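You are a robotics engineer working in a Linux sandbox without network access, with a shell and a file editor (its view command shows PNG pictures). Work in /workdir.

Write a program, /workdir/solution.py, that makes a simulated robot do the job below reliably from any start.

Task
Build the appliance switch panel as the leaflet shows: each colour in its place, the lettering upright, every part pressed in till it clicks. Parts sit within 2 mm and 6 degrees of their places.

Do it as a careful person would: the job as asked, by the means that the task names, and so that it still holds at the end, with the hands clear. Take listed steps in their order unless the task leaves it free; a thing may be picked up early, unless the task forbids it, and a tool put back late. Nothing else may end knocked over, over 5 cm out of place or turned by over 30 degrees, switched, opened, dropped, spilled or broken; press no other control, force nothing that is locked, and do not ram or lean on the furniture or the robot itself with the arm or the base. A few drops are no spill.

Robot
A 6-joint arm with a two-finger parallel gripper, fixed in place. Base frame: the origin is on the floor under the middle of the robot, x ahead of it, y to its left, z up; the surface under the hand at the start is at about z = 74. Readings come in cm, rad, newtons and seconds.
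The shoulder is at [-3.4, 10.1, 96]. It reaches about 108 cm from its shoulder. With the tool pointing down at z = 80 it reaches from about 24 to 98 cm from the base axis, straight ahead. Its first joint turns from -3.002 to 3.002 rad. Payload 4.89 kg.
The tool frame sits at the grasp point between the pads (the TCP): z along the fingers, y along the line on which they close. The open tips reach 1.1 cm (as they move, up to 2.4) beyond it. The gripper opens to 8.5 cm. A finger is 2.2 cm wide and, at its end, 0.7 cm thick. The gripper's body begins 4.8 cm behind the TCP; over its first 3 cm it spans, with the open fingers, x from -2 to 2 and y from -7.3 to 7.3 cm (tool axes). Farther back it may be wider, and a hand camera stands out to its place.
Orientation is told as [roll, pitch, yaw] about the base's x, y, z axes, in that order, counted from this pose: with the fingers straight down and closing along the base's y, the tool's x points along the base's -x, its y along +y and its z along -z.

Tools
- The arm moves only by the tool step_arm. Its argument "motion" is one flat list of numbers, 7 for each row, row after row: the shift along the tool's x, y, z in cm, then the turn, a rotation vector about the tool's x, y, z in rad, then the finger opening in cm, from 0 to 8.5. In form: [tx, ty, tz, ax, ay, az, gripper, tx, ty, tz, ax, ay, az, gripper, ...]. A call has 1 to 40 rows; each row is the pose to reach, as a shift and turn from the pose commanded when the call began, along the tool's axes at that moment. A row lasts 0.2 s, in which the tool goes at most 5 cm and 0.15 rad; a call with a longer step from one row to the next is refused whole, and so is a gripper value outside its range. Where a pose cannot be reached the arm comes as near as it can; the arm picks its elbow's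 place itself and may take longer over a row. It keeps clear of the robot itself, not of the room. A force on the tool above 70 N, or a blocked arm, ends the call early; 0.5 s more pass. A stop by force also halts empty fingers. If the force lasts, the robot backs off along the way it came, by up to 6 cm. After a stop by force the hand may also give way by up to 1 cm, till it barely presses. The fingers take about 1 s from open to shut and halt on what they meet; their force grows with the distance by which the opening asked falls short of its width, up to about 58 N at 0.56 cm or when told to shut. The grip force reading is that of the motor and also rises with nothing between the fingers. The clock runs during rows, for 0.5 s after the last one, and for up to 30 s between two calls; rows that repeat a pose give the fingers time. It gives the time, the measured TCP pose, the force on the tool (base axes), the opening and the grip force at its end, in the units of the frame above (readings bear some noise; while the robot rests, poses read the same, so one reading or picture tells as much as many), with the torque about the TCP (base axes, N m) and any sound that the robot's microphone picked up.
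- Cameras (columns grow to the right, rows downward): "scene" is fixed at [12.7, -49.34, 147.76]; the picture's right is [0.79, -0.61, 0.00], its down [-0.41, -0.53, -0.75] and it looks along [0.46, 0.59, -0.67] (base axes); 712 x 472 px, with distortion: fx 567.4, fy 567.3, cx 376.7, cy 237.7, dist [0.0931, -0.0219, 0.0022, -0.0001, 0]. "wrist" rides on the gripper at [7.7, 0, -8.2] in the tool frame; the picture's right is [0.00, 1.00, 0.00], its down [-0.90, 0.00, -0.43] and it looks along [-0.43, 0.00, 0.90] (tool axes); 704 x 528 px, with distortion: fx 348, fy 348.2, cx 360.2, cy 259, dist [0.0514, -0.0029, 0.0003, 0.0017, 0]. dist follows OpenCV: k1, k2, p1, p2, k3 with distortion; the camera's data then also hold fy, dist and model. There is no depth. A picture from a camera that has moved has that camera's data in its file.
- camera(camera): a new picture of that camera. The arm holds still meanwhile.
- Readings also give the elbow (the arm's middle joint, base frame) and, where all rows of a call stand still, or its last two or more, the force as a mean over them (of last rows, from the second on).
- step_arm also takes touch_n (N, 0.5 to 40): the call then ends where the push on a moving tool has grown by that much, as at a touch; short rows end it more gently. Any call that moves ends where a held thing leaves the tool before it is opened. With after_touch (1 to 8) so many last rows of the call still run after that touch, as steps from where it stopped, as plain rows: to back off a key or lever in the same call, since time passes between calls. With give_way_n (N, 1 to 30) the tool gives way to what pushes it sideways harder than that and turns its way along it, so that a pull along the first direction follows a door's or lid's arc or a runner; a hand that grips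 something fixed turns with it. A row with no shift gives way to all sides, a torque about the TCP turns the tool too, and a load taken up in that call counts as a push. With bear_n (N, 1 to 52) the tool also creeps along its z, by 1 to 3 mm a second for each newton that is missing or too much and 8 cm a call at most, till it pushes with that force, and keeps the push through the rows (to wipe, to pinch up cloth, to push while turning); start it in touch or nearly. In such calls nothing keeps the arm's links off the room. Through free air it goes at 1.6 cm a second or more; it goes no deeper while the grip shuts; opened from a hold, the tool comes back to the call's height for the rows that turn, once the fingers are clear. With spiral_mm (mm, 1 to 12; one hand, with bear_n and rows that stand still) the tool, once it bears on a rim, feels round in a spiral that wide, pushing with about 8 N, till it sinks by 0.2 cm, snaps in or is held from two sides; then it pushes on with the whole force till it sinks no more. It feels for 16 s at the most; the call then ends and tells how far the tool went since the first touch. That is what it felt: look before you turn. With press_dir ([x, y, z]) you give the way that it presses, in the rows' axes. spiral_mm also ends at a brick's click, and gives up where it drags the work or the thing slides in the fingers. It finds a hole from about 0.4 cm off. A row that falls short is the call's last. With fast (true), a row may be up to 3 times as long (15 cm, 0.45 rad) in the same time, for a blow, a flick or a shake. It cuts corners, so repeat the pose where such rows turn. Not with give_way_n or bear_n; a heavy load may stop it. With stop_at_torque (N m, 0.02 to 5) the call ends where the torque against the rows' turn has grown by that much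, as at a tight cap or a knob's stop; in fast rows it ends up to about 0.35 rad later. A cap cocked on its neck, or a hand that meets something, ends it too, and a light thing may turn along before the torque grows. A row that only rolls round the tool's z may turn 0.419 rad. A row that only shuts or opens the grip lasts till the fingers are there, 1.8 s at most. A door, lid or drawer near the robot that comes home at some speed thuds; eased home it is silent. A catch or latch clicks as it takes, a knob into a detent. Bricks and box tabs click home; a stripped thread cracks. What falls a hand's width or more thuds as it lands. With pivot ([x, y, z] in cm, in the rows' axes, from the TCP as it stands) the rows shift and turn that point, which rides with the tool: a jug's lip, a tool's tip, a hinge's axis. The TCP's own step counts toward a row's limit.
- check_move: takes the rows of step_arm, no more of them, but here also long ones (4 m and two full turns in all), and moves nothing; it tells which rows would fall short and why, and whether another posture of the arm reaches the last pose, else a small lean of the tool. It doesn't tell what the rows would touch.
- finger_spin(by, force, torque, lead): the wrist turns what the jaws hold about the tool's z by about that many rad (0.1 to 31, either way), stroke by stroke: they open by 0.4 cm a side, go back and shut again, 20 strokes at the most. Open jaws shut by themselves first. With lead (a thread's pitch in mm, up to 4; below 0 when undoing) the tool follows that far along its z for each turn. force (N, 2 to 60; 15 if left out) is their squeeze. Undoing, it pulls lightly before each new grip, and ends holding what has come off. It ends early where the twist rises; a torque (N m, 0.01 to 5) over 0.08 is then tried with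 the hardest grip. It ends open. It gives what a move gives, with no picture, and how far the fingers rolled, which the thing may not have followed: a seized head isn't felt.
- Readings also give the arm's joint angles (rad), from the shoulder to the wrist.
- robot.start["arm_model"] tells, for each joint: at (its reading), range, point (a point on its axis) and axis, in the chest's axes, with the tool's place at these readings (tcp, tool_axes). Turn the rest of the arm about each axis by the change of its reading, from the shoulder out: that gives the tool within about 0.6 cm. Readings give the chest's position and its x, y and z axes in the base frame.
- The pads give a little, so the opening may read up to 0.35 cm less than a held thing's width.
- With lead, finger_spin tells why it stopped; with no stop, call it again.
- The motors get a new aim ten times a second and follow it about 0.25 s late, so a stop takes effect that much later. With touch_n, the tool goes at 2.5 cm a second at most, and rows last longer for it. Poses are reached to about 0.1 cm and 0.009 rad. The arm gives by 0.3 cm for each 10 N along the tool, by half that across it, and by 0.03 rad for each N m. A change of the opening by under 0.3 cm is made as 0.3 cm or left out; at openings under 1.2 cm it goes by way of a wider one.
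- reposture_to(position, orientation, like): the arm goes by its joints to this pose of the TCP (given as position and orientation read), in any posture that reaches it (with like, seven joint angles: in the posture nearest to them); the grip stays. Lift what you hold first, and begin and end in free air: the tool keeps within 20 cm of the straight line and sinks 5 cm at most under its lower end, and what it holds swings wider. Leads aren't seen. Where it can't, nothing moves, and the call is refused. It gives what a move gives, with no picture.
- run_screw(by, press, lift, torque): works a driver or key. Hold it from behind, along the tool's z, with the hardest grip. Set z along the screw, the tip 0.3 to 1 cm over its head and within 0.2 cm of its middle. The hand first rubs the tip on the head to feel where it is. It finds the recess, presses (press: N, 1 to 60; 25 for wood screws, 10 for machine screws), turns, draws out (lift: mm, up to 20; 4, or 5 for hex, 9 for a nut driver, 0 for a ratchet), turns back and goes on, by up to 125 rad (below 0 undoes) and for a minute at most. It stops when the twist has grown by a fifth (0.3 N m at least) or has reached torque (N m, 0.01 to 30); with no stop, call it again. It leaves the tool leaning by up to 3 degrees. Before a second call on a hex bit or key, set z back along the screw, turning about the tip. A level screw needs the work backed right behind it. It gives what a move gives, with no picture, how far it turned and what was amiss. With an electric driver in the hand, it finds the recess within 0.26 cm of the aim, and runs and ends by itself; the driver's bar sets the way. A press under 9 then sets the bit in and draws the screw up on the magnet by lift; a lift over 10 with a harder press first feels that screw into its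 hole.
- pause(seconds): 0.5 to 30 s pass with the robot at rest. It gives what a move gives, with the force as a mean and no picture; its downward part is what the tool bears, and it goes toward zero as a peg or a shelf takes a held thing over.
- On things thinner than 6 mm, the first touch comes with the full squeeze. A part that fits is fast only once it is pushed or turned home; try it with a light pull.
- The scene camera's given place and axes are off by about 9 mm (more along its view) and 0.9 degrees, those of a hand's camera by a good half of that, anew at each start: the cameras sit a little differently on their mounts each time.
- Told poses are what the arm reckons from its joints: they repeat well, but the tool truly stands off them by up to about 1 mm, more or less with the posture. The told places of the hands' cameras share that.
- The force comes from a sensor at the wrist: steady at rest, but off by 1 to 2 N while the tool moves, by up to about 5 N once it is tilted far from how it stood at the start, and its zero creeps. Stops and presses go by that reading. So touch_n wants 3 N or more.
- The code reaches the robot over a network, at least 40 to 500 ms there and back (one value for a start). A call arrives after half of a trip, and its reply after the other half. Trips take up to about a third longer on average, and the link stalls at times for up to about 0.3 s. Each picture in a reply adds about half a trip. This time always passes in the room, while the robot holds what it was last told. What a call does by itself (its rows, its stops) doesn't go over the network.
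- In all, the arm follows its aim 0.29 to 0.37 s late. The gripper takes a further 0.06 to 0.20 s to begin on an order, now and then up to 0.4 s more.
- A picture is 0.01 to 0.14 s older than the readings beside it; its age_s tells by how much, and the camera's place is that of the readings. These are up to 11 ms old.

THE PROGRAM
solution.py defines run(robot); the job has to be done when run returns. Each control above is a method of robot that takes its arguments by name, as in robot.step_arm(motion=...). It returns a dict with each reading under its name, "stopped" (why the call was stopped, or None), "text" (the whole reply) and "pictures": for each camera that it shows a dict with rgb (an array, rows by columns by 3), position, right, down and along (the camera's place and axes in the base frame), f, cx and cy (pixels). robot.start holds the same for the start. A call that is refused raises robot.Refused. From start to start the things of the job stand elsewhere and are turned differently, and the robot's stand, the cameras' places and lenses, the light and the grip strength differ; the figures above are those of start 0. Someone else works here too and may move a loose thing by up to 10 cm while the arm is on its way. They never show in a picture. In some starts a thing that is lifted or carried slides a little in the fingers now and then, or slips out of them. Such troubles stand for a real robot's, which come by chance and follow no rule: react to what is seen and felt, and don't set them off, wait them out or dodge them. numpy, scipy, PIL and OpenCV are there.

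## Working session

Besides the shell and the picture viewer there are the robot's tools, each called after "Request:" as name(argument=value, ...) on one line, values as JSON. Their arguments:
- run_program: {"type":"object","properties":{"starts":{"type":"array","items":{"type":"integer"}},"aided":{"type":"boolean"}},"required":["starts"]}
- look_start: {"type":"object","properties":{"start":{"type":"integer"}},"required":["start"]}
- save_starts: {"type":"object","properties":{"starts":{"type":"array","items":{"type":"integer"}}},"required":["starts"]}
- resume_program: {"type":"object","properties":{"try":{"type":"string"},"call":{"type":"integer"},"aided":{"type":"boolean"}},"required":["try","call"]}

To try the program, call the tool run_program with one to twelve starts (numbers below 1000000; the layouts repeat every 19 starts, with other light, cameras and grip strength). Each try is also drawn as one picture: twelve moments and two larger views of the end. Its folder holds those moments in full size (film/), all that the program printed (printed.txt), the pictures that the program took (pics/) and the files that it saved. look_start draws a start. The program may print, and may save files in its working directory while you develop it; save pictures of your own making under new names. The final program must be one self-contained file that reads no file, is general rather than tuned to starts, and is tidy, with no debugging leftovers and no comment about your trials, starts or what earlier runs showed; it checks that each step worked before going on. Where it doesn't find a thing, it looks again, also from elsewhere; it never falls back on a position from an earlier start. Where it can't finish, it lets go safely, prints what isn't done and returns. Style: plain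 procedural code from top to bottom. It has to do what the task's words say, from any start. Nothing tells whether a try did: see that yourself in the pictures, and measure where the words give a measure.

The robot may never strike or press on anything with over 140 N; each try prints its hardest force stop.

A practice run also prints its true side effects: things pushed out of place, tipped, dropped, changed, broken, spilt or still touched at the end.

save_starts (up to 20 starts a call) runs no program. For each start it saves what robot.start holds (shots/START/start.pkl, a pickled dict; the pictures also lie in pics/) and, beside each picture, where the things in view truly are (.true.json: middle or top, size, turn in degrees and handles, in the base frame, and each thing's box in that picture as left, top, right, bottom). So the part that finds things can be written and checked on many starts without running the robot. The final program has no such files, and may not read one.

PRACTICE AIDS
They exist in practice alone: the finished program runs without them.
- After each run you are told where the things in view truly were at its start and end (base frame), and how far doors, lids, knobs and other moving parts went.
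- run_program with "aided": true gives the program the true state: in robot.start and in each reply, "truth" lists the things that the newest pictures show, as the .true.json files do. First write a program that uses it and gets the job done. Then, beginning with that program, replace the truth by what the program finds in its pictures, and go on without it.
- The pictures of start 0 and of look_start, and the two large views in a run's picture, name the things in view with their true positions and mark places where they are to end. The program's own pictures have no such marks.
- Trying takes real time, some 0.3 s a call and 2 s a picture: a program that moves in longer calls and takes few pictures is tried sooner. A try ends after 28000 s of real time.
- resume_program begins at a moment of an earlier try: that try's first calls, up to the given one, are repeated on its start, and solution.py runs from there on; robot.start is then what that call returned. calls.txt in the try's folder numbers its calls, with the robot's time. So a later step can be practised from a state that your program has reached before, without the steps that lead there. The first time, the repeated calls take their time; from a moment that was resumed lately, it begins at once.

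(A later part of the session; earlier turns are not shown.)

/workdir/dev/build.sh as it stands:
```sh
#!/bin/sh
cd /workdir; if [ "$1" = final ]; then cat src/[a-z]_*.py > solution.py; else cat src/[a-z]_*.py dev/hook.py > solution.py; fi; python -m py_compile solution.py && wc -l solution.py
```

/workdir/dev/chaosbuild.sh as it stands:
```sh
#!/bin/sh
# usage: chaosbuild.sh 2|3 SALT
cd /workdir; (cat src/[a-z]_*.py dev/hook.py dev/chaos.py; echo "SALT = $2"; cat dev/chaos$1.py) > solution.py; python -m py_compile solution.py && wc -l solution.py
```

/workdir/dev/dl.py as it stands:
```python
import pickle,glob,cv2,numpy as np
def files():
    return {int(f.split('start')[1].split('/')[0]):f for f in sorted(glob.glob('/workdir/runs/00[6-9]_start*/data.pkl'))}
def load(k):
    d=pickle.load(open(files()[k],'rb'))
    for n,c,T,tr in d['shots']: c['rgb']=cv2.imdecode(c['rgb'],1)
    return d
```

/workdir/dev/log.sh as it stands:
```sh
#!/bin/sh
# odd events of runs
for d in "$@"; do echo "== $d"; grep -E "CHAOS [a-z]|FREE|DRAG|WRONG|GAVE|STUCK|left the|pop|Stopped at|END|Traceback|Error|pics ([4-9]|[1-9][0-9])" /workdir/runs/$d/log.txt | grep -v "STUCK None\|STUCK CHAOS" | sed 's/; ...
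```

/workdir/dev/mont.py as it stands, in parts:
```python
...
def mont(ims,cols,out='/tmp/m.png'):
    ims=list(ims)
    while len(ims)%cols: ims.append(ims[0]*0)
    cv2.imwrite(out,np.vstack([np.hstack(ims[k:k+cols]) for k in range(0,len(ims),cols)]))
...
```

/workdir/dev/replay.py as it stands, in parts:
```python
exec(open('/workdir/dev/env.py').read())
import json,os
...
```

```bash
cd /workdir && time python /tmp/r6.py 029_start9 029_start13 029_start14 029_start16 028_start6 028_start15 028_start18 | cut -c1-200; cat dev/chaos.py dev/chaos2.py dev/chaos3.py; dev/chaosbuild.sh 5 1
```

```text
461 found; 0 of them slanted
2 bad
('029_start13', 71, False, 'grommet', 'cable grommet', True, 90, 180, 0.37, 0.61, 0.75)
('029_start13', 87, False, 'dimmer', 'grid frame', False, 0, 6, 6.31, 0.57, 0.72)
slanted matches []


# ======== chaos: drops parts on purpose
_C = dict(armed=False, rng=None, count=0)
def _drop(rows, k):
    origin, motion, w = state['aim'], [], state['reply']['width']
    for i, row in enumerate(rows[:k + 2]):
        local = inv(origin) @ row
        motion += [*local[:3, 3], *rotvec(local[:3, :3]), state['opening'] if i < k else min(8.5, w + 1.2)]
    reply = state['robot'].step_arm(motion=[float(v) for v in motion])
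    state.update(reply=reply, tool=reported_pose(reply), aim=reported_pose(reply))
    _C['armed'] = False
    move(state['aim'], opening=0)
    state['reply'] = {**state['reply'], 'stopped': 'CHAOS'}
@_wrap('move')
def _(f, *targets, **k):
    h = state['held']
    if _C['armed'] and h and 'look' in h and len(targets) > 2 and 'touch_n' not in k and apart(targets[-1][:3, 3], state['box'][:3, 3]) < 6:
        rows = []
        for t in targets: rows += between(rows[-1] if rows else state['aim'], t, 4.0)
        near = [i for i, r in enumerate(rows[:38]) if apart(r[:3, 3], state['box'][:3, 3]) < _C['radius'] + 6 * (h['name'] in PLATES)]
        far = [i for i in near if apart(rows[i][:3, 3], targets[-1][:3, 3]) > 1.5] + near[-1:]
        if far:
            _drop(rows, max(0, _C['rng'].choice(far) - 1)); _C['count'] += 1
            _p(' CHAOS', h['name'], _rel(state['tool'])); _C['after'](h); return False
    return f(*targets, **k)
@_wrap('fit_part')
def _(f, name, home):
    if _C['rng'] is None:
        seed = SALT + int(abs(state['robot'].start['position'][0] * 100 + state['robot'].start['pictures']['wrist']['f'] * 10))
        _C.update(rng=np.random.default_rng(seed), after=lambda h: None, fails=0)
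    _C['armed'] = _C['rng'].random() < (0.22 if name in MODULES else 0.55); _C['radius'] = _C['rng'].choice([7, 12, 25])
    try: f(name, home)
    except Stuck as e:
        _p('GAVE UP', name, e); _C['fails'] += 1
        if name in PLATES or _C['fails'] > 1: raise
        recover(); _C['armed'] = False
        state['loose'] = [t for t in state['loose'] if t['name'] != name or name in ROUND]
_ALL = list(STEPS)
@_wrap('fit_part')
def _(f, name, home):
    if _C['rng'] is None:
        seed = SALT + int(abs(state['robot'].start['position'][0] * 100 + state['robot'].start['pictures']['wrist']['f'] * 10))
        _C.update(rng=np.random.default_rng(seed), after=lambda h: None, fails=0)
    if name == 'frame': raise Stuck('end of test')
    _C['armed'] = True; _C['radius'] = _C['rng'].choice([7, 9])
    try: f(name, home)
    except Stuck as e:
        _p('GAVE UP', name, e); raise
TRIES = 5
1981 solution.py
real	2m12.917s
user	4m3.098s
sys	0m7.203s
```

Request:
run_program(starts=[8,3,16,11], aided=true)

```text
start 8: the program ran to its end; ended at 1696 s after 721 calls; force stops 0; side effects: none; picture: runs/032_start8/film.png
truly, at the start (base frame, cm): cable grommet middle [44.8, -3.7, 75.0], turned -37.0 degrees; cable grommet middle [62.6, 44.7, 75.0], turned 138.0 degrees; earth terminal block middle [74.6, 3.2, 74.7], turned 154.0 degrees; neutral terminal block middle [76.4, 35.2, 74.7], turned -154.0 degrees; grid frame middle [61.5, 31.0, 75.6], turned -90.0 degrees; oven switch module middle [43.6, -40.1, 75.2], turned 168.0 degrees; hob switch module middle [77.8, -1.9, 75.2], turned 179.0 degrees; fridge switch module middle [41.6, -16.0, 75.2], turned 31.0 degrees; dishwasher switch module middle [80.0, -8.7, 75.2], turned 59.0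 degrees; dimmer module middle [71.9, -36.9, 75.2], turned -102.0 degrees; fan module middle [66.3, -23.2, 75.2], turned -179.0 degrees; microwave switch module middle [48.3, -12.5, 75.2], turned 21.0 degrees; fuse module middle [59.0, -15.7, 75.2], turned 25.0 degrees; cover plate middle [78.5, -22.0, 75.6], turned -90.0 degrees; fuse carrier middle [38.4, 19.8, 74.9], turned -28.0 degrees; control knob middle [75.8, 8.6, 74.7], turned -113.0 degrees
truly, at the end (base frame, cm): oven switch module middle [65.6, 4.8, 79.3], turned -90.0 degrees; hob switch module middle [65.6, 2.3, 79.3], turned -90.0 degrees; fridge switch module middle [65.6, -0.2, 79.3], turned -90.0 degrees; dishwasher switch module middle [65.6, -2.8, 79.3], turned -90.0 degrees; dimmer module middle [59.4, 4.8, 79.6], turned -90.0 degrees; fan module middle [59.4, 2.3, 79.6], turned -90.0 degrees; microwave switch module middle [59.4, -0.2, 79.3], turned -90.0 degrees; fuse module middle [59.4, -2.8, 79.1], turned 90.0 degrees; cover plate middle [62.5, 1.0, 80.1], turned -90.0 degrees; fuse carrier middle [59.4, -2.8, 80.6], turned -90.0 degrees; control knob middle [59.4, 4.8, 81.5], turned -24.0 degrees; control knob middle [59.4, 2.3, 81.5], turned 126.0 degrees

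start 3: the program ran to its end; ended at 1419 s after 671 calls; force stops 0; side effects: none; picture: runs/032_start3/film.png
truly, at the start (base frame, cm): cable grommet middle [61.3, 34.1, 75.0], turned 126.0 degrees; cable grommet middle [87.0, 1.0, 75.0], turned -41.0 degrees; earth terminal block middle [64.8, 27.0, 74.7], turned 66.0 degrees; neutral terminal block middle [87.5, 49.7, 74.7], turned 163.0 degrees; grid frame middle [71.5, 41.0, 75.6], turned -90.0 degrees; oven switch module middle [65.3, -25.2, 75.2], turned 160.0 degrees; hob switch module middle [83.9, -28.3, 75.2], turned -16.0 degrees; fridge switch module middle [66.2, -3.9, 75.2], turned 15.0 degrees; dishwasher switch module middle [52.8, 18.3, 75.2], turned -131.0 degrees; dimmer module middle [74.7, -28.4, 75.2], turned 172.0 degrees; fan module middle [54.1, -5.5, 75.2], turned 71.0 degrees; microwave switch module middle [51.1, -17.9, 75.2], turned -98.0 degrees; fuse module middle [84.9, 14.4, 75.2], turned -102.0 degrees; cover plate middle [88.5, -12.0, 75.6], turned -90.0 degrees; fuse carrier middle [84.9, 5.9, 74.9], turned -71.0 degrees; control knob middle [86.3, 27.1, 74.7], turned 118.0 degrees
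truly, at the end (base frame, cm): oven switch module middle [75.6, 14.8, 79.3], turned -90.0 degrees; hob switch module middle [75.6, 12.3, 79.3], turned -90.0 degrees; fridge switch module middle [75.6, 9.7, 79.3], turned -90.0 degrees; dishwasher switch module middle [75.6, 7.2, 79.3], turned -90.0 degrees; dimmer module middle [69.4, 14.8, 79.6], turned 90.0 degrees; fan module middle [69.4, 12.3, 79.6], turned -90.0 degrees; microwave switch module middle [69.4, 9.7, 79.3], turned -90.0 degrees; fuse module middle [69.4, 7.2, 79.1], turned -90.0 degrees; cover plate middle [72.5, 11.0, 80.1], turned -90.0 degrees; fuse carrier middle [69.4, 7.2, 80.6], turned -90.0 degrees; control knob middle [69.4, 14.8, 81.5], turned -115.0 degrees; control knob middle [69.4, 12.3, 81.5], turned -6.0 degrees

start 16: the program ran to its end; ended at 1256 s after 567 calls; force stops 0; side effects: none; picture: runs/032_start16/film.png
truly, at the start (base frame, cm): cable grommet middle [77.7, 38.1, 75.0], turned -22.0 degrees; cable grommet middle [85.0, 18.9, 75.0], turned -117.0 degrees; earth terminal block middle [79.5, 18.1, 74.7], turned -115.0 degrees; neutral terminal block middle [57.7, 24.7, 74.7], turned -172.0 degrees; grid frame middle [66.5, 41.0, 75.6], turned -90.0 degrees; oven switch module middle [59.5, -11.9, 75.2], turned -155.0 degrees; hob switch module middle [51.3, 6.8, 75.2], turned -165.0 degrees; fridge switch module middle [69.9, -32.9, 75.2], turned -171.0 degrees; dishwasher switch module middle [49.9, -11.5, 75.2], turned -53.0 degrees; dimmer module middle [64.6, -25.5, 75.2], turned 113.0 degrees; fan module middle [42.2, -6.6, 75.2], turned 150.0 degrees; microwave switch module middle [68.1, -6.0, 75.2], turned 137.0 degrees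; fuse module middle [80.6, 25.0, 75.2], turned 30.0 degrees; cover plate middle [83.5, -12.0, 75.6], turned -90.0 degrees; fuse carrier middle [70.3, 61.1, 74.9], turned 96.0 degrees; control knob middle [81.4, 11.6, 74.7], turned -35.0 degrees
truly, at the end (base frame, cm): oven switch module middle [70.6, 14.8, 79.3], turned -90.0 degrees; hob switch module middle [70.6, 12.3, 79.3], turned -90.0 degrees; fridge switch module middle [70.6, 9.7, 79.3], turned -90.0 degrees; dishwasher switch module middle [70.6, 7.2, 79.3], turned -90.0 degrees; dimmer module middle [64.4, 14.8, 79.6], turned 90.0 degrees; fan module middle [64.4, 12.3, 79.6], turned -90.0 degrees; microwave switch module middle [64.4, 9.7, 79.3], turned -90.0 degrees; fuse module middle [64.4, 7.2, 79.1], turned -90.0 degrees; cover plate middle [67.5, 11.0, 80.1], turned -90.0 degrees; fuse carrier middle [64.4, 7.2, 80.6], turned 90.0 degrees; control knob middle [64.4, 14.8, 81.5], turned 49.0 degrees; control knob middle [64.4, 12.3, 81.5], turned 154.0 degrees

start 11: the program ran to its end; ended at 1604 s after 744 calls; force stops 0; side effects: none; picture: runs/032_start11/film.png
truly, at the start (base frame, cm): cable grommet middle [62.8, 27.0, 75.0], turned -132.0 degrees; cable grommet middle [81.0, 46.3, 75.0], turned 29.0 degrees; earth terminal block middle [83.3, 15.2, 74.7], turned 147.0 degrees; neutral terminal block middle [78.5, 28.8, 74.7], turned 124.0 degrees; grid frame middle [66.5, 41.0, 75.6], turned -90.0 degrees; oven switch module middle [51.4, -6.2, 75.2], turned -114.0 degrees; hob switch module middle [59.5, -2.9, 75.2], turned -78.0 degrees; fridge switch module middle [70.5, -8.9, 75.2], turned -121.0 degrees; dishwasher switch module middle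 [58.9, -31.3, 75.2], turned 130.0 degrees; dimmer module middle [68.8, -24.2, 75.2], turned 102.0 degrees; fan module middle [40.3, -11.8, 75.2], turned -71.0 degrees; microwave switch module middle [48.6, 7.0, 75.2], turned -64.0 degrees; fuse module middle [62.1, -22.4, 75.2], turned 40.0 degrees; cover plate middle [83.5, -12.0, 75.6], turned -90.0 degrees; fuse carrier middle [84.4, 9.0, 74.9], turned 101.0 degrees; control knob middle [85.6, 26.0, 74.7], turned 8.0 degrees
truly, at the end (base frame, cm): oven switch module middle [70.6, 14.8, 79.3], turned -90.0 degrees; hob switch module middle [70.6, 12.3, 79.3], turned -90.0 degrees; fridge switch module middle [70.6, 9.7, 79.3], turned -90.0 degrees; dishwasher switch module middle [70.6, 7.2, 79.3], turned -90.0 degrees; dimmer module middle [64.4, 14.8, 79.6], turned 90.0 degrees; fan module middle [64.4, 12.3, 79.6], turned -90.0 degrees; microwave switch module middle [64.4, 9.7, 79.3], turned -90.0 degrees; fuse module middle [64.4, 7.2, 79.1], turned 90.0 degrees; cover plate middle [67.5, 11.0, 80.1], turned -90.0 degrees; fuse carrier middle [64.4, 7.2, 80.6], turned 91.0 degrees; control knob middle [64.4, 12.3, 81.5], turned 74.0 degrees; control knob middle [64.4, 14.8, 81.5], turned -138.0 degrees
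```

```bash
cd /workdir && W=150 dev/log.sh 032_start8 032_start3 032_start16 032_start11 | grep -v "knob\|CHAOS tipped"; cat > /tmp/r7.py <<'E'
exec(open('/workdir/dev/env.py').read())
import os
seen={}
for f in sorted(glob.glob('runs/032_start11/d*_view.pkl')):
    d=pickle.load(open(f,'rb')); h=d['state']['held']
    if h: seen[h['name']]=cv2.imdecode(d['view']['rgb'],1)[...,::-1]
ims=[]
for n in ('dimmer','fan','fuse','carrier','knob','cover'):
    im=seen[n]; im=im[220:460,240:480] if n!='cover' else cv2.resize(im[:528,96:624],(240,240))
    im=cv2.resize(np.ascontiguousarray(im),None,fx=2,fy=2,interpolation=cv2.INTER_CUBIC); cv2.putText(im,n,(3,16),0,.6,(0,255,255),1); ims.append(im)
mont(ims,3)
E
python /tmp/r7.py
```

```text
== 032_start8
[1600 p95] move snap, pop None F [-8.7, 2.6, 32.9] w 2.07 [-3.02 3.78 9.58]
[1696 p101] END calls 620 real 1231 cpu 70 None
== 032_start3
[235 p30] move None stopped in row 5: the held thing left the tool F [0.0, 2.2, 0.0] w 0.0 [-0.58 16.4 9.62]
[235 p30] STUCK stopped in row 5: the held thing left the tool ['insert', 'line_up', 'travel', 'go']
[260 p35] FREE frame at [-0.9 24.6 1.5] tilt 6 match 0.85 ('err', ([-0. , -0.02, -0.13]), 6)
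[260 p35] locate frame [-0.92 24.57 1.14] tilt 6 match 0.85 pics 5 
[1096 p79] move None stopped in row 2: the held thing left the tool F [-0.1, 0.1, -0.2] w 0.0 [12.39 3.37 7.07]
[1096 p79] STUCK stopped in row 2: the held thing left the tool ['fetch', 'make_room', 'pick', 'rise', 'go']
[1203 p86] move None stopped in row 2: the held thing left the tool F [0.3, 0.9, 0.5] w 0.0 [ 15.98 -23.42 7.74]
[1203 p86] STUCK stopped in row 2: the held thing left the tool ['fetch', 'pick', 'rise', 'go']
[1267 p92] STUCK it has slid in the fingers ['fit_part', 'insert', 'line_up']
[1419 p104] END calls 567 real 1094 cpu 75 None
== 032_start16
[1256 p86] END calls 481 real 952 cpu 60 None
== 032_start11
[1553 p100] STUCK it has slid in the fingers ['fit_part', 'insert', 'line_up']
[1604 p103] END calls 641 real 1194 cpu 71 None
```

View /tmp/m.png

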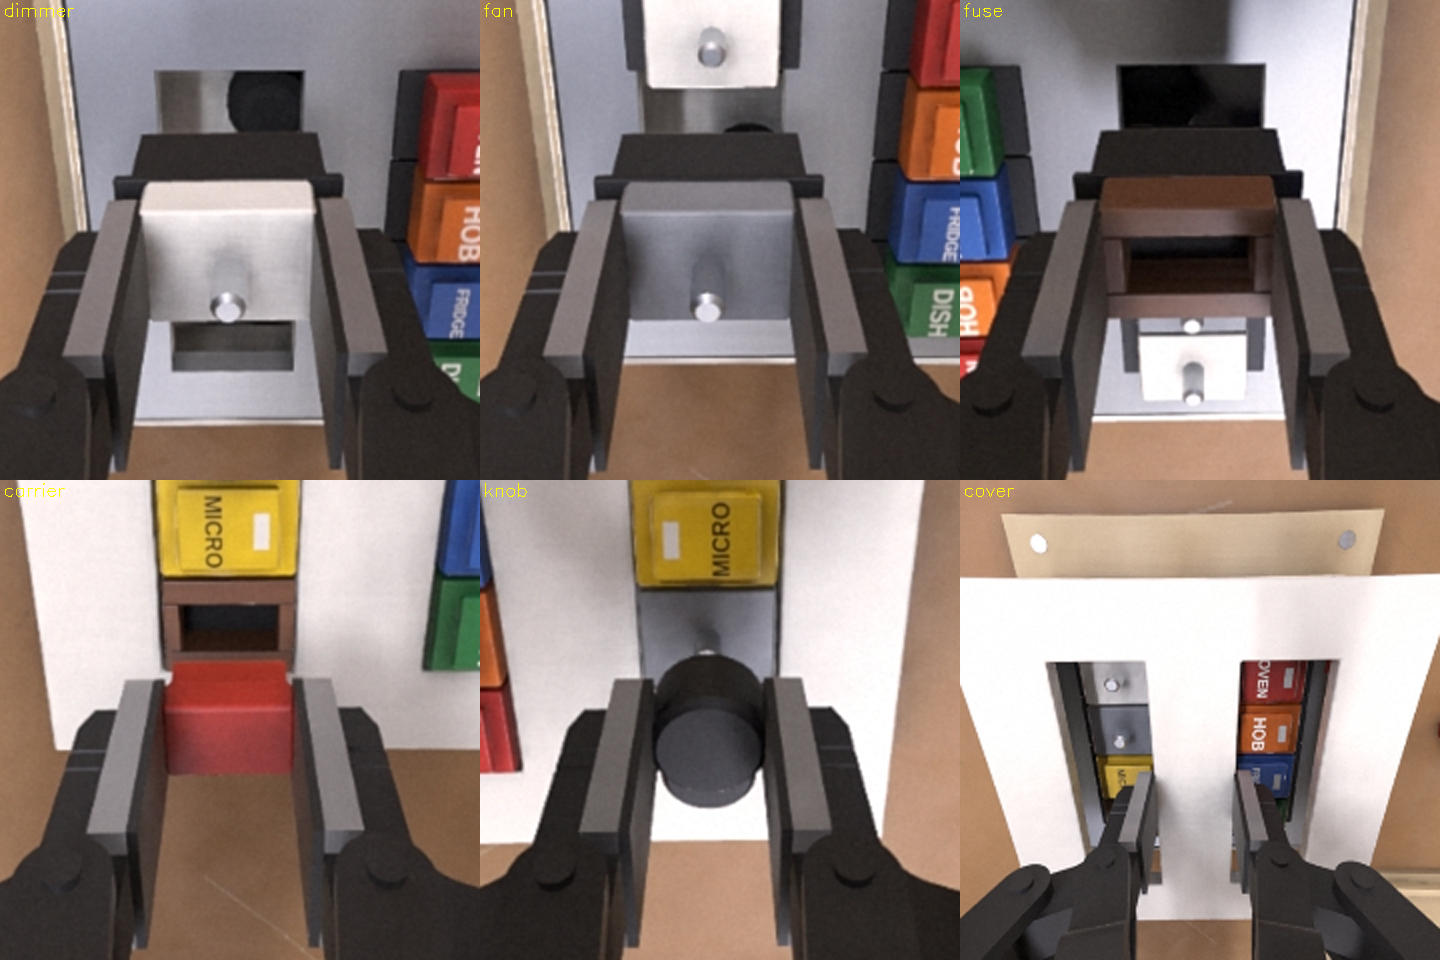

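```bash
cd /workdir && sed -n '/snap, pop/,$p' runs/032_start8/log.txt | cut -c1-170 | head -12; cp -r src /tmp/src_v9; dev/chaosbuild.sh 2 311
```

```text
[1600 p95]     move snap, pop None F [-8.7, 2.6, 32.9] w 2.07 [-3.02  3.78  9.58]
[1602 p95]   push [((0.29),[-0.8,1.6,1.6]),((0.28),8.7),((0.26),18.4),((0.25),25.8),((0.11),32.9),((0.11),1.8)] click [ 0.08 -0.04] [-1.1, 1.4, 1.8]
[1613 p95]    touch [-0.01  0.01  0.19  0.17  0.23  0.24] F [-0.6, 1.1, 1.0]
[1619 p95]   push [((0.29),[-0.6,1.1,1.0]),((0.28),8.4),((0.27),17.8),((0.28),24.9),((0.3),1.3)] click [ 3.09 -3.81] [-0.9, 1.1, 1.3]
[1620 p95] STEP knob
[1625 p96]  locate knob [17.98 40.17  0.  ] tilt 0 match 0.94 sight 1.00 [] pics 1 WRONG [21.  36.4 -6.8] 0
[1638 p97]  pick knob [ 0.  0. 21.] w 2.04/2.10 open 3.5 False
[1643 p98]   held [-0.  0. -0.  0. -0.  0.] match 0.80 (45, 45) [(array([-2.49, -0.07,  2.13]), -24.0, 0)]
[1643 p98]   panel [ 0.01 -0.04 -0.01] lean [ 0.   0.  90.1]
[1651 p98]   push [((0.22),[-1.6,1.2,6.3]),((0.2),16.2),((0.11),21.0),((0.12),1.7)] click [ 0.01 -0.01] [-0.5, 1.1, 1.7]
[1654 p98] STEP carrier
[1658 p99]  locate carrier [-24.14  18.69  -0.  ] tilt 0 match 0.85 sight 1.00 [] pics 1 
1966 solution.py
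```

Request:
run_program(starts=[1,4,7,10,12,17], aided=true)

```text
start 1: the program ran to its end; ended at 1254 s after 614 calls; force stops 0; side effects: none; picture: runs/033_start1/film.png
truly, at the start (base frame, cm): cable grommet middle [69.8, 29.7, 75.0], turned 85.0 degrees; cable grommet middle [84.8, 24.8, 75.0], turned 105.0 degrees; earth terminal block middle [89.5, 24.6, 74.7], turned -55.0 degrees; neutral terminal block middle [58.1, 26.4, 74.7], turned 125.0 degrees; grid frame middle [71.5, 46.0, 75.6], turned -90.0 degrees; oven switch module middle [62.3, -13.1, 75.2], turned -106.0 degrees; hob switch module middle [72.8, -16.4, 75.2], turned -90.0 degrees; fridge switch module middle [60.1, 0.4, 75.2], turned 32.0 degrees; dishwasher switch module middle [87.1, 16.7, 75.2], turned -21.0 degrees; dimmer module middle [53.8, 11.5, 75.2], turned 72.0 degrees; fan module middle [52.8, -21.3, 75.2], turned 72.0 degrees; microwave switch module middle [75.1, -26.8, 75.2], turned -164.0 degrees; fuse module middle [81.9, 32.2, 75.2], turned 0.0 degrees; cover plate middle [88.5, -7.0, 75.6], turned -90.0 degrees; fuse carrier middle [56.7, 21.4, 74.9], turned -42.0 degrees; control knob middle [74.8, 33.8, 74.7], turned -154.0 degrees
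truly, at the end (base frame, cm): oven switch module middle [75.6, 19.8, 79.3], turned -90.0 degrees; hob switch module middle [75.6, 17.3, 79.3], turned -90.0 degrees; fridge switch module middle [75.6, 14.7, 79.3], turned -90.0 degrees; dishwasher switch module middle [75.6, 12.2, 79.3], turned -90.0 degrees; dimmer module middle [69.4, 19.8, 79.6], turned -90.0 degrees; fan module middle [69.4, 17.3, 79.6], turned -90.0 degrees; microwave switch module middle [69.4, 14.7, 79.3], turned -90.0 degrees; fuse module middle [69.4, 12.2, 79.1], turned -90.0 degrees; cover plate middle [72.5, 16.0, 80.1], turned -90.0 degrees; fuse carrier middle [69.4, 12.2, 80.6], turned -90.0 degrees; control knob middle [69.4, 19.8, 81.5], turned -118.0 degrees; control knob middle [69.4, 17.3, 81.5], turned -67.0 degrees

start 4: the program ran to its end; ended at 1015 s after 502 calls; force stops 0; side effects: none; picture: runs/033_start4/film.png
truly, at the start (base frame, cm): cable grommet middle [79.0, 35.0, 75.0], turned -30.0 degrees; cable grommet middle [71.1, 29.2, 75.0], turned -144.0 degrees; earth terminal block middle [75.7, 54.0, 74.7], turned 126.0 degrees; neutral terminal block middle [63.4, 28.3, 74.7], turned 126.0 degrees; grid frame middle [66.5, 41.0, 75.6], turned -90.0 degrees; oven switch module middle [82.0, 8.0, 75.2], turned -151.0 degrees; hob switch module middle [43.4, -26.6, 75.2], turned 124.0 degrees; fridge switch module middle [46.6, -0.6, 75.2], turned 23.0 degrees; dishwasher switch module middle [61.4, -3.3, 75.2], turned 0.0 degrees; dimmer module middle [71.6, -34.5, 75.2], turned 168.0 degrees; fan module middle [52.0, -17.5, 75.2], turned -32.0 degrees; microwave switch module middle [67.8, -6.3, 75.2], turned 20.0 degrees; fuse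 module middle [62.3, -18.4, 75.2], turned -107.0 degrees; cover plate middle [83.5, -12.0, 75.6], turned -90.0 degrees; fuse carrier middle [77.1, 28.0, 74.9], turned -8.0 degrees; control knob middle [49.5, 10.3, 74.7], turned -101.0 degrees
truly, at the end (base frame, cm): oven switch module middle [70.6, 14.8, 79.3], turned -90.0 degrees; hob switch module middle [70.6, 12.3, 79.3], turned -90.0 degrees; fridge switch module middle [70.6, 9.7, 79.3], turned -90.0 degrees; dishwasher switch module middle [70.6, 7.2, 79.3], turned -90.0 degrees; dimmer module middle [64.4, 14.8, 79.6], turned -90.0 degrees; fan module middle [64.4, 12.3, 79.6], turned -90.0 degrees; microwave switch module middle [64.4, 9.7, 79.3], turned -90.0 degrees; fuse module middle [64.4, 7.2, 79.1], turned -90.0 degrees; cover plate middle [67.5, 11.0, 80.1], turned -90.0 degrees; fuse carrier middle [64.4, 7.2, 80.6], turned -90.0 degrees; control knob middle [64.4, 12.3, 81.5], turned -21.0 degrees; control knob middle [64.4, 14.8, 81.5], turned -120.0 degrees

start 7: the program ran to its end; ended at 1280 s after 575 calls; force stops 0; side effects: none; picture: runs/033_start7/film.png
truly, at the start (base frame, cm): cable grommet middle [87.5, 33.2, 75.0], turned 7.0 degrees; cable grommet middle [87.2, 1.4, 75.0], turned 159.0 degrees; earth terminal block middle [86.5, 10.3, 74.7], turned 9.0 degrees; neutral terminal block middle [87.2, 37.3, 74.7], turned 14.0 degrees; grid frame middle [71.5, 36.0, 75.6], turned -90.0 degrees; oven switch module middle [92.9, -32.9, 75.2], turned 128.0 degrees; hob switch module middle [53.1, 7.2, 75.2], turned 23.0 degrees; fridge switch module middle [62.5, -32.7, 75.2], turned -124.0 degrees; dishwasher switch module middle [50.5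, -23.0, 75.2], turned 145.0 degrees; dimmer module middle [70.8, -22.5, 75.2], turned -7.0 degrees; fan module middle [55.7, -11.0, 75.2], turned -143.0 degrees; microwave switch module middle [63.9, -8.8, 75.2], turned -127.0 degrees; fuse module middle [82.4, -32.6, 75.2], turned 7.0 degrees; cover plate middle [88.5, -17.0, 75.6], turned -90.0 degrees; fuse carrier middle [72.9, 22.6, 74.9], turned -4.0 degrees; control knob middle [55.8, 19.4, 74.7], turned 28.0 degrees
truly, at the end (base frame, cm): grid frame middle [72.5, 6.0, 79.1], turned -90.0 degrees; oven switch module middle [75.6, 9.8, 79.3], turned -90.0 degrees; hob switch module middle [75.6, 7.3, 79.3], turned -90.0 degrees; fridge switch module middle [75.6, 4.7, 79.3], turned -90.0 degrees; dishwasher switch module middle [75.6, 2.2, 79.3], turned -90.0 degrees; dimmer module middle [69.4, 9.8, 79.6], turned -90.0 degrees; fan module middle [69.4, 7.3, 79.6], turned -90.0 degrees; microwave switch module middle [69.4, 4.7, 79.3], turned -90.0 degrees; fuse module middle [69.4, 2.2, 79.1], turned -90.0 degrees; cover plate middle [72.5, 6.0, 80.1], turned -91.0 degrees; fuse carrier middle [69.4, 2.2, 80.6], turned -90.0 degrees; control knob middle [69.4, 7.3, 81.5], turned 111.0 degrees; control knob middle [69.4, 9.8, 81.5], turned -160.0 degrees

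start 10: the program ran to its end; ended at 1417 s after 661 calls; force stops 0; side effects: none; picture: runs/033_start10/film.png
truly, at the start (base frame, cm): cable grommet middle [87.6, 2.9, 75.0], turned -158.0 degrees; cable grommet middle [56.5, 5.7, 75.0], turned -134.0 degrees; earth terminal block middle [69.9, -19.4, 74.7], turned 102.0 degrees; neutral terminal block middle [77.2, 10.1, 74.7], turned 109.0 degrees; grid frame middle [71.5, 26.0, 75.6], turned -90.0 degrees; oven switch module middle [62.5, -20.6, 75.2], turned -139.0 degrees; hob switch module middle [76.7, -22.0, 75.2], turned -87.0 degrees; fridge switch module middle [56.8, -14.1, 75.2], turned -74.0 degrees; dishwasher switch module middle [57.1, -7.2, 75.2], turned 13.0 degrees; dimmer module middle [61.0, -44.1, 75.2], turned 178.0 degrees; fan module middle [89.1, -5.7, 75.2], turned 26.0 degrees; microwave switch module middle [76.9, -29.0, 75.2], turned -41.0 degrees; fuse module middle [63.7, -50.3, 75.2], turned 48.0 degrees; cover plate middle [88.5, -27.0, 75.6], turned -90.0 degrees; fuse carrier middle [81.9, 19.5, 74.9], turned -39.0 degrees; control knob middle [64.6, 8.6, 74.7], turned 162.0 degrees
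truly, at the end (base frame, cm): oven switch module middle [75.6, -0.2, 79.3], turned -90.0 degrees; hob switch module middle [75.6, -2.7, 79.3], turned -90.0 degrees; fridge switch module middle [75.6, -5.2, 79.3], turned -90.0 degrees; dishwasher switch module middle [75.6, -7.8, 79.3], turned -90.0 degrees; dimmer module middle [69.4, -0.2, 79.6], turned -90.0 degrees; fan module middle [69.4, -2.7, 79.6], turned -90.0 degrees; microwave switch module middle [69.4, -5.2, 79.3], turned -90.0 degrees; fuse module middle [69.4, -7.8, 79.1], turned 90.0 degrees; cover plate middle [72.5, -4.0, 80.1], turned -90.0 degrees; fuse carrier middle [69.4, -7.8, 80.6], turned -90.0 degrees; control knob middle [69.4, -0.2, 81.5], turned 133.0 degrees; control knob middle [69.4, -2.7, 81.5], turned 153.0 degrees

start 12: the program ran to its end; ended at 1693 s after 787 calls; force stops 0; side effects: none; picture: runs/033_start12/film.png
truly, at the start (base frame, cm): cable grommet middle [81.2, 10.3, 75.0], turned -73.0 degrees; cable grommet middle [87.5, 10.1, 75.0], turned -7.0 degrees; earth terminal block middle [85.3, 49.2, 74.7], turned -111.0 degrees; neutral terminal block middle [62.8, 26.1, 74.7], turned -147.0 degrees; grid frame middle [66.5, 41.0, 75.6], turned -90.0 degrees; oven switch module middle [62.0, -7.5, 75.2], turned 90.0 degrees; hob switch module middle [64.2, -18.2, 75.2], turned 97.0 degrees; fridge switch module middle [84.3, -31.1, 75.2], turned 154.0 degrees; dishwasher switch module middle [52.6, 5.6, 75.2], turned 33.0 degrees; dimmer module middle [50.5, -9.1, 75.2], turned 138.0 degrees; fan module middle [66.2, -26.2, 75.2], turned 140.0 degrees; microwave switch module middle [86.3, 2.6, 75.2], turned -104.0 degrees; fuse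 module middle [70.1, -7.4, 75.2], turned 26.0 degrees; cover plate middle [83.5, -12.0, 75.6], turned -90.0 degrees; fuse carrier middle [76.4, 53.2, 74.9], turned -21.0 degrees; control knob middle [51.2, 15.1, 74.7], turned 132.0 degrees
truly, at the end (base frame, cm): oven switch module middle [70.6, 14.8, 79.3], turned -90.0 degrees; hob switch module middle [70.6, 12.3, 79.3], turned -90.0 degrees; fridge switch module middle [70.6, 9.8, 79.3], turned -90.0 degrees; dishwasher switch module middle [70.6, 7.2, 79.3], turned -90.0 degrees; dimmer module middle [64.4, 14.8, 79.6], turned 90.0 degrees; fan module middle [64.4, 12.3, 79.6], turned -90.0 degrees; microwave switch module middle [64.4, 9.8, 79.3], turned -90.0 degrees; fuse module middle [64.4, 7.2, 79.1], turned -90.0 degrees; cover plate middle [67.5, 11.0, 80.1], turned -90.0 degrees; fuse carrier middle [64.4, 7.2, 80.7], turned -90.0 degrees; control knob middle [64.4, 14.8, 81.5], turned 25.0 degrees; control knob middle [64.4, 12.3, 81.5], turned 147.0 degrees

start 17: the program ran to its end; ended at 1803 s after 888 calls; force stops 0; side effects: none; picture: runs/033_start17/film.png
truly, at the start (base frame, cm): cable grommet middle [85.0, 51.8, 75.0], turned 75.0 degrees; cable grommet middle [76.0, 24.4, 75.0], turned -92.0 degrees; earth terminal block middle [54.7, 19.3, 74.7], turned 114.0 degrees; neutral terminal block middle [72.8, 53.4, 74.7], turned -66.0 degrees; grid frame middle [66.5, 41.0, 75.6], turned -90.0 degrees; oven switch module middle [50.8, -20.5, 75.2], turned -149.0 degrees; hob switch module middle [72.6, -24.8, 75.2], turned 11.0 degrees; fridge switch module middle [62.5, -8.6, 75.2], turned -4.0 degrees; dishwasher switch module middle [84.2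, 9.2, 75.2], turned 18.0 degrees; dimmer module middle [61.0, -27.9, 75.2], turned 172.0 degrees; fan module middle [70.4, -16.5, 75.2], turned 139.0 degrees; microwave switch module middle [71.6, -8.9, 75.2], turned 160.0 degrees; fuse module middle [82.8, 19.0, 75.2], turned -143.0 degrees; cover plate middle [83.5, -12.0, 75.6], turned -90.0 degrees; fuse carrier middle [86.6, 26.2, 74.9], turned -130.0 degrees; control knob middle [69.0, 29.6, 74.7], turned 112.0 degrees
truly, at the end (base frame, cm): oven switch module middle [70.6, 14.8, 79.3], turned -90.0 degrees; hob switch module middle [70.6, 12.3, 79.3], turned -89.0 degrees; fridge switch module middle [70.6, 9.8, 79.3], turned -90.0 degrees; dishwasher switch module middle [70.6, 7.2, 79.3], turned -90.0 degrees; dimmer module middle [64.4, 14.8, 79.6], turned 90.0 degrees; fan module middle [64.4, 12.3, 79.6], turned -90.0 degrees; microwave switch module middle [64.4, 9.8, 79.3], turned -90.0 degrees; fuse module middle [64.4, 7.2, 79.1], turned 90.0 degrees; cover plate middle [67.5, 11.0, 80.1], turned -90.0 degrees; fuse carrier middle [64.4, 7.2, 80.7], turned 90.0 degrees; control knob middle [64.4, 12.3, 81.5], turned 103.0 degrees; control knob middle [64.4, 14.8, 81.5], turned 153.0 degrees
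```

```bash
cd /workdir; W=140 dev/log.sh 033_start1 033_start4 033_start7 033_start10 033_start12 033_start17 | grep -v "locate knob.*pics 1"; cat runs/033_*/printed.txt
```

```text
== 033_start1
[147 p23] CHAOS earth block [ 5.79 4.11 11.11]
[229 p30] CHAOS neutral block [-5.69 3.85 11. ]
[362 p40] CHAOS frame [-0.22 7.47 9.64]
[386 p45] FREE frame at [-0.5 14.4 1.1] tilt 6 match 0.82 ('err', ([ 0.02, -0.01, -0.09]), 6)
[386 p45] locate frame [-0.47 14.34 0.68] tilt 6 match 0.82 pics 5 
[468 p50] CHAOS oven [-2.3 -9.9 12.05]
[1034 p86] CHAOS cover [-0.08 -0.38 11.3 ]
[1057 p91] FREE cover at [ 0. -0. 6.2] tilt 0 match 0.86 ('err', ([ 0.01, -0. , -0.11]), 0)
[1057 p91] locate cover [ 0.02 -0.01 5.76] tilt 0 match 0.86 pics 5 
[1159 p100] CHAOS carrier [-6.53 -3.66 11.97]
[1185 p106] FREE carrier at [-18.1 2.2 0.8] tilt 88 match 0.80 ('err', ([ 0.03, 0.03, -0.05]), 90)
[1185 p106] locate carrier [-17.55 3. 0.8 ] tilt 88 match 0.80 pics 6 
[1254 p109] END calls 499 real 974 cpu 82 None
== 033_start4
[208 p29] CHAOS frame [-0.16 3.78 9.72]
[230 p34] FREE frame at [-0.5 12.7 3.4] tilt 26 match 0.89 ('err', ([-0. , -0.02, -0.06]), 26)
[230 p34] locate frame [-0.46 12.5 3. ] tilt 26 match 0.89 pics 5 
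[277 p37] STUCK the fingers did not close on it ['fit_part', 'fetch', 'make_room', 'pick']
[904 p77] CHAOS knob [15.69 9.04 9.67]
[932 p80] move snap, pop None F [-9.0, -0.2, 31.7] w 2.07 [-3.03 3.75 9.6 ]
[1015 p86] END calls 414 real 806 cpu 61 None
== 033_start7
[191 p25] STUCK the fingers did not close on it ['fit_part', 'fetch', 'pick']
[220 p28] CHAOS neutral block [ 3.01 -2.89 6.98]
[246 p33] FREE neutral block at [ 1.1 -3.9 2.3] tilt 115 match 0.84 ('err', ([0.03, 0.07, 0.08]), 68)
[246 p33] locate neutral block [ 1.75 -3.75 2.6 ] tilt 115 match 0.84 pics 5 WRONG [0. 0.1 0.1] 68
[261 p33] STUCK the fingers did not close on it ['fit_part', 'fetch', 'make_room', 'pick']
[286 p38] FREE neutral block at [ 1.1 -3.9 2.4] tilt 125 match 0.83 ('err', ([0.01, 0.01, 0.04]), 59)
[286 p38] locate neutral block [ 1.64 -3.71 2.76] tilt 125 match 0.83 pics 5 WRONG [0. 0. 0.] 59
[300 p38] STUCK the fingers did not close on it ['fit_part', 'fetch', 'make_room', 'pick']
[328 p43] FREE neutral block at [ 0.7 -4.3 2.3] tilt 12 match 0.91 ('err', ([0.14, 0.08, 0.06]), 0)
[328 p43] locate neutral block [ 0.85 -4.17 1.6 ] tilt 12 match 0.91 pics 5 
[665 p61] CHAOS fridge [ 3.15 -1.22 13.04]
[690 p66] FREE fridge at [ 3. -1.3 6.8] tilt 5 match 0.88 ('err', ([-0.03, 0.01, 0.04]), 5)
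[690 p66] locate fridge [ 2.94 -1.33 7.07] tilt 5 match 0.88 pics 5 
[1124 p91] CHAOS cover [ 12.02 -17.63 11.79]
[1280 p104] END calls 468 real 986 cpu 77 None
== 033_start10
[214 p29] CHAOS frame [-0.02 0.09 9.33]
[236 p34] FREE frame at [-0. 0.2 5.5] tilt 3 match 0.88 ('err', ([-0.03, -0.01, -0.03]), 3)
[236 p34] locate frame [-0.03 0.19 5.11] tilt 3 match 0.88 pics 5 
[433 p45] CHAOS hob [ 1.96 -1.82 12.63]
[460 p50] STUCK it has slid in the fingers ['fit_part', 'insert', 'line_up']
[553 p56] CHAOS fridge [-0.32 -1.73 12.76]
[577 p61] FREE fridge at [-3. -1. 6.1] tilt 93 match 0.74 ('err', ([-0.05, 0.03, -0.17]), 93)
[577 p61] locate fridge [-2.74 -1.02 6.06] tilt 93 match 0.74 pics 5 
[626 p62] move None stopped in row 2: the held thing left the tool F [-0.5, -0.6, -2.3] w 1.87 [-25.4 -18.23 6.53]
[626 p62] STUCK stopped in row 2: the held thing left the tool ['fetch', 'pick', 'rise', 'go']
[1040 p87] CHAOS fuse [-3.14 -3.8 13.01]
[1063 p92] FREE fuse at [ 5.7 -5.2 6.9] tilt 14 match 0.38 ('err', ([ 8.78, -1.06, 0.51]), 30)
[1095 p95] FREE fuse at [1.2 1.3 7.3] tilt 115 match 0.39 ('err', ([4.33, 5.45, 0.95]), 30)
[1133 p98] FREE fuse at [-3.1 -4.1 6.3] tilt 30 match 0.82 ('err', ([ 0.02, -0.01, -0.06]), 30)
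[1133 p98] locate fuse [-3.08 -4.33 6.65] tilt 30 match 0.82 pics 11 
[1216 p103] CHAOS cover [ 6.91 -10.32 11.81]
[1282 p109] CHAOS knob [-3.11 3.81 11.87]
[1305 p114] FREE knob at [-3.1 3.8 7.6] tilt 0 match 0.96 ('err', ([ 0.03, -0.06, -0.07]), 0)
[1305 p114] locate knob [-3.06 3.82 6.88] tilt 0 match 0.96 pics 5 
[1341 p116] CHAOS knob [-3.08 1.32 11.91]
[1364 p121] FREE knob at [-3.1 1.3 7.6] tilt 1 match 0.85 ('err', ([ 0.02, -2.53, 0.03]), 0)
[1364 p121] locate knob [-3.09 1.26 6.88] tilt 1 match 0.85 pics 5 WRONG [ 0. -2.5 0. ] 0
[1417 p124] END calls 530 real 1106 cpu 140 None
== 033_start12
[86 p17] CHAOS grommet [ 0.58 1.84 11.23]
[111 p22] FREE grommet at [-5.1 1.1 2.8] tilt 92 match 0.89 ('err', ([-0.09, 0.04, -0.05]), 90)
[111 p22] locate grommet [-6.1 0.92 2.86] tilt 92 match 0.89 pics 5 
[292 p35] CHAOS neutral block [ 2.05 -0.58 11.11]
[316 p40] FREE neutral block at [1.1 2.1 2.3] tilt 1 match 0.94 ('err', ([-0.08, 0.09, 0. ]), 0)
[316 p40] locate neutral block [1.11 2.16 1.57] tilt 1 match 0.94 pics 5 
[767 p66] CHAOS dimmer [-3.11 3.88 12.96]
[790 p71] FREE dimmer at [-5.1 -0.1 8.6] tilt 93 match 0.32 ('err', ([-1.75, -4.56, 1.37]), 27)
[841 p82] FREE dimmer at [ 10.2 -17.6 1.4] tilt 147 match 0.42 ('err', ([ 13.5 , -22.06, -5.89]), 27)
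[869 p85] FREE dimmer at [0. 5.7 5.8] tilt 30 match 0.33 ('err', ([ 3.31, 1.24, -1.45]), 27)
[896 p88] FREE dimmer at [ -1.3 -37.1 1.2] tilt 88 match 0.81 ('err', ([ 2.03, -41.61, -6.05]), 27)
[913 p91] FREE dimmer at [-3.4 4.4 7.1] tilt 27 match 0.88 ('err', ([-0.06, -0.01, -0.15]), 27)
[913 p91] locate dimmer [-3.35 4.43 7.09] tilt 27 match 0.88 pics 25 
[1108 p102] CHAOS microwave [-2.76 -4.84 12.68]
[1301 p117] CHAOS knob [-3.19 3.73 11.77]
[1323 p122] FREE knob at [-29.4 1.5 0.8] tilt 180 match 0.99 None
[1323 p122] locate knob [-29.4 1.51 1.54] tilt 180 match 0.99 pics 5 
[1423 p128] CHAOS knob [-1.19 4.16 12.96]
[1445 p133] FREE knob at [5.9 8.9 2.1] tilt 97 match 0.76 ('err', ([ 8.9 , 5.12, -5.42]), 0)
[1445 p133] locate knob [6.58 8.8 2.24] tilt 97 match 0.76 pics 5 WRONG [ 8.9 5.1 -5.4] 0
[1551 p138] STUCK it has slid in the fingers ['fit_part', 'insert', 'line_up']
[1578 p141] STUCK part and panel could not be made out together ['fit_part', 'insert', 'line_up']
[1693 p149] END calls 632 real 1364 cpu 150 None
== 033_start17
[141 p21] CHAOS grommet [-4.39 4.66 11.09]
[164 p26] FREE grommet at [-1.9 -5.7 2.5] tilt 179 match 0.62 ('err', ([ 0.08, 0.01, -0.02]), 180)
[164 p26] locate grommet [-1.9 -5.72 3.51] tilt 179 match 0.62 pics 5 
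[266 p31] STUCK the fingers did not close on it ['fit_part', 'fetch', 'pick']
[320 p37] CHAOS neutral block [ 3.59 8.42 11.22]
[372 p43] CHAOS frame [-0.47 11.21 9.63]
[396 p48] FREE frame at [-0.5 17.1 1.6] tilt 10 match 0.85 ('err', ([ 0.06, 0.05, -0.04]), 10)
[396 p48] locate frame [-0.5 17.2 1.18] tilt 10 match 0.85 pics 5 
[416 p49] move None stopped in row 8: the held thing left the tool F [-0.1, 0.2, -0.1] w 0.0 [-0.03 -0.01 9.57]
[416 p49] STUCK stopped in row 8: the held thing left the tool ['insert', 'line_up', 'travel', 'go']
[438 p54] FREE frame at [-0. 1.5 4.8] tilt 14 match 0.87 ('err', ([ 0.06, 0.07, -0.04]), 13)
[438 p54] locate frame [0.01 1.63 4.38] tilt 14 match 0.87 pics 5 
[571 p62] move None stopped in row 8: the held thing left the tool F [-1.3, 1.0, -0.2] w 0.0 [ 3.75 -37.95 8.78]
[571 p62] STUCK stopped in row 8: the held thing left the tool ['fit_part', 'fetch', 'put_down', 'travel', 'go']
[630 p67] CHAOS hob [-0.2 -9.88 12.21]
[919 p86] move None stopped in row 2: the held thing left the tool F [-0.3, 0.4, -0.3] w 0.0 [ -6.06 -39.04 8.75]
[919 p86] STUCK stopped in row 2: the held thing left the tool ['fetch', 'pick', 'rise', 'go']
[994 p92] move None stopped in row 5: the held thing left the tool F [0.0, 0.3, 0.6] w 0.0 [ -0.68 -23.64 11.16]
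[994 p92] STUCK stopped in row 5: the held thing left the tool ['insert', 'line_up', 'travel', 'go']
[1181 p104] move None stopped in row 10: the held thing left the tool F [-0.6, 0.6, -0.1] w 0.0 [-9.28 -2. 12.26]
[1181 p104] STUCK stopped in row 10: the held thing left the tool ['insert', 'line_up', 'travel', 'go']
[1240 p110] CHAOS cover [ 14. -20.54 11.77]
[1260 p112] move None stopped in row 11: the held thing left the tool F [-0.3, 0.3, -0.1] w 0.0 [-0.04 -0.26 11.26]
[1260 p112] STUCK stopped in row 11: the held thing left the tool ['insert', 'line_up', 'travel', 'go']
[1294 p120] FREE cover at [ 0.9 -0.8 7.3] tilt 0 match 0.86 ('err', ([ 0.11, -0.03, -0.1 ]), 0)
[1294 p120] locate cover [ 0.95 -0.76 6.91] tilt 0 match 0.86 pics 8 
[1393 p134] locate knob [ 1.59 18.8 0. ] tilt 0 match 0.95 pics 9 
[1407 p135] move thud stopped in row 6: the held thing left the tool F [-0.3, 0.5, 0.2] w 0.0 [-1.66 6.95 12.9 ]
[1407 p135] STUCK stopped in row 6: the held thing left the tool ['insert', 'line_up', 'travel', 'go']
[1453 p139] STUCK the fingers did not close on it ['fit_part', 'fetch', 'pick']
[1529 p145] STUCK it does not go into its seat ['fit_part', 'insert']
[1611 p148] move thud stopped in row 11: the held thing left the tool F [-0.2, 0.7, 0.7] w 0.0 [-19.39 18.13 8.75]
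[1611 p148] STUCK stopped in row 11: the held thing left the tool ['fit_part', 'fetch', 'put_down', 'travel', 'go']
[1716 p156] CHAOS carrier [-3.08 -3.69 12.34]
[1738 p161] FREE carrier at [-6.2 -1.5 7.3] tilt 75 match 0.89 ('err', ([ 0.08, -0.01, 0.07]), 75)
[1738 p161] locate carrier [-5.72 -0.76 7.03] tilt 75 match 0.89 pics 5 
[1802 p165] END calls 717 real 1466 cpu 151 None
```

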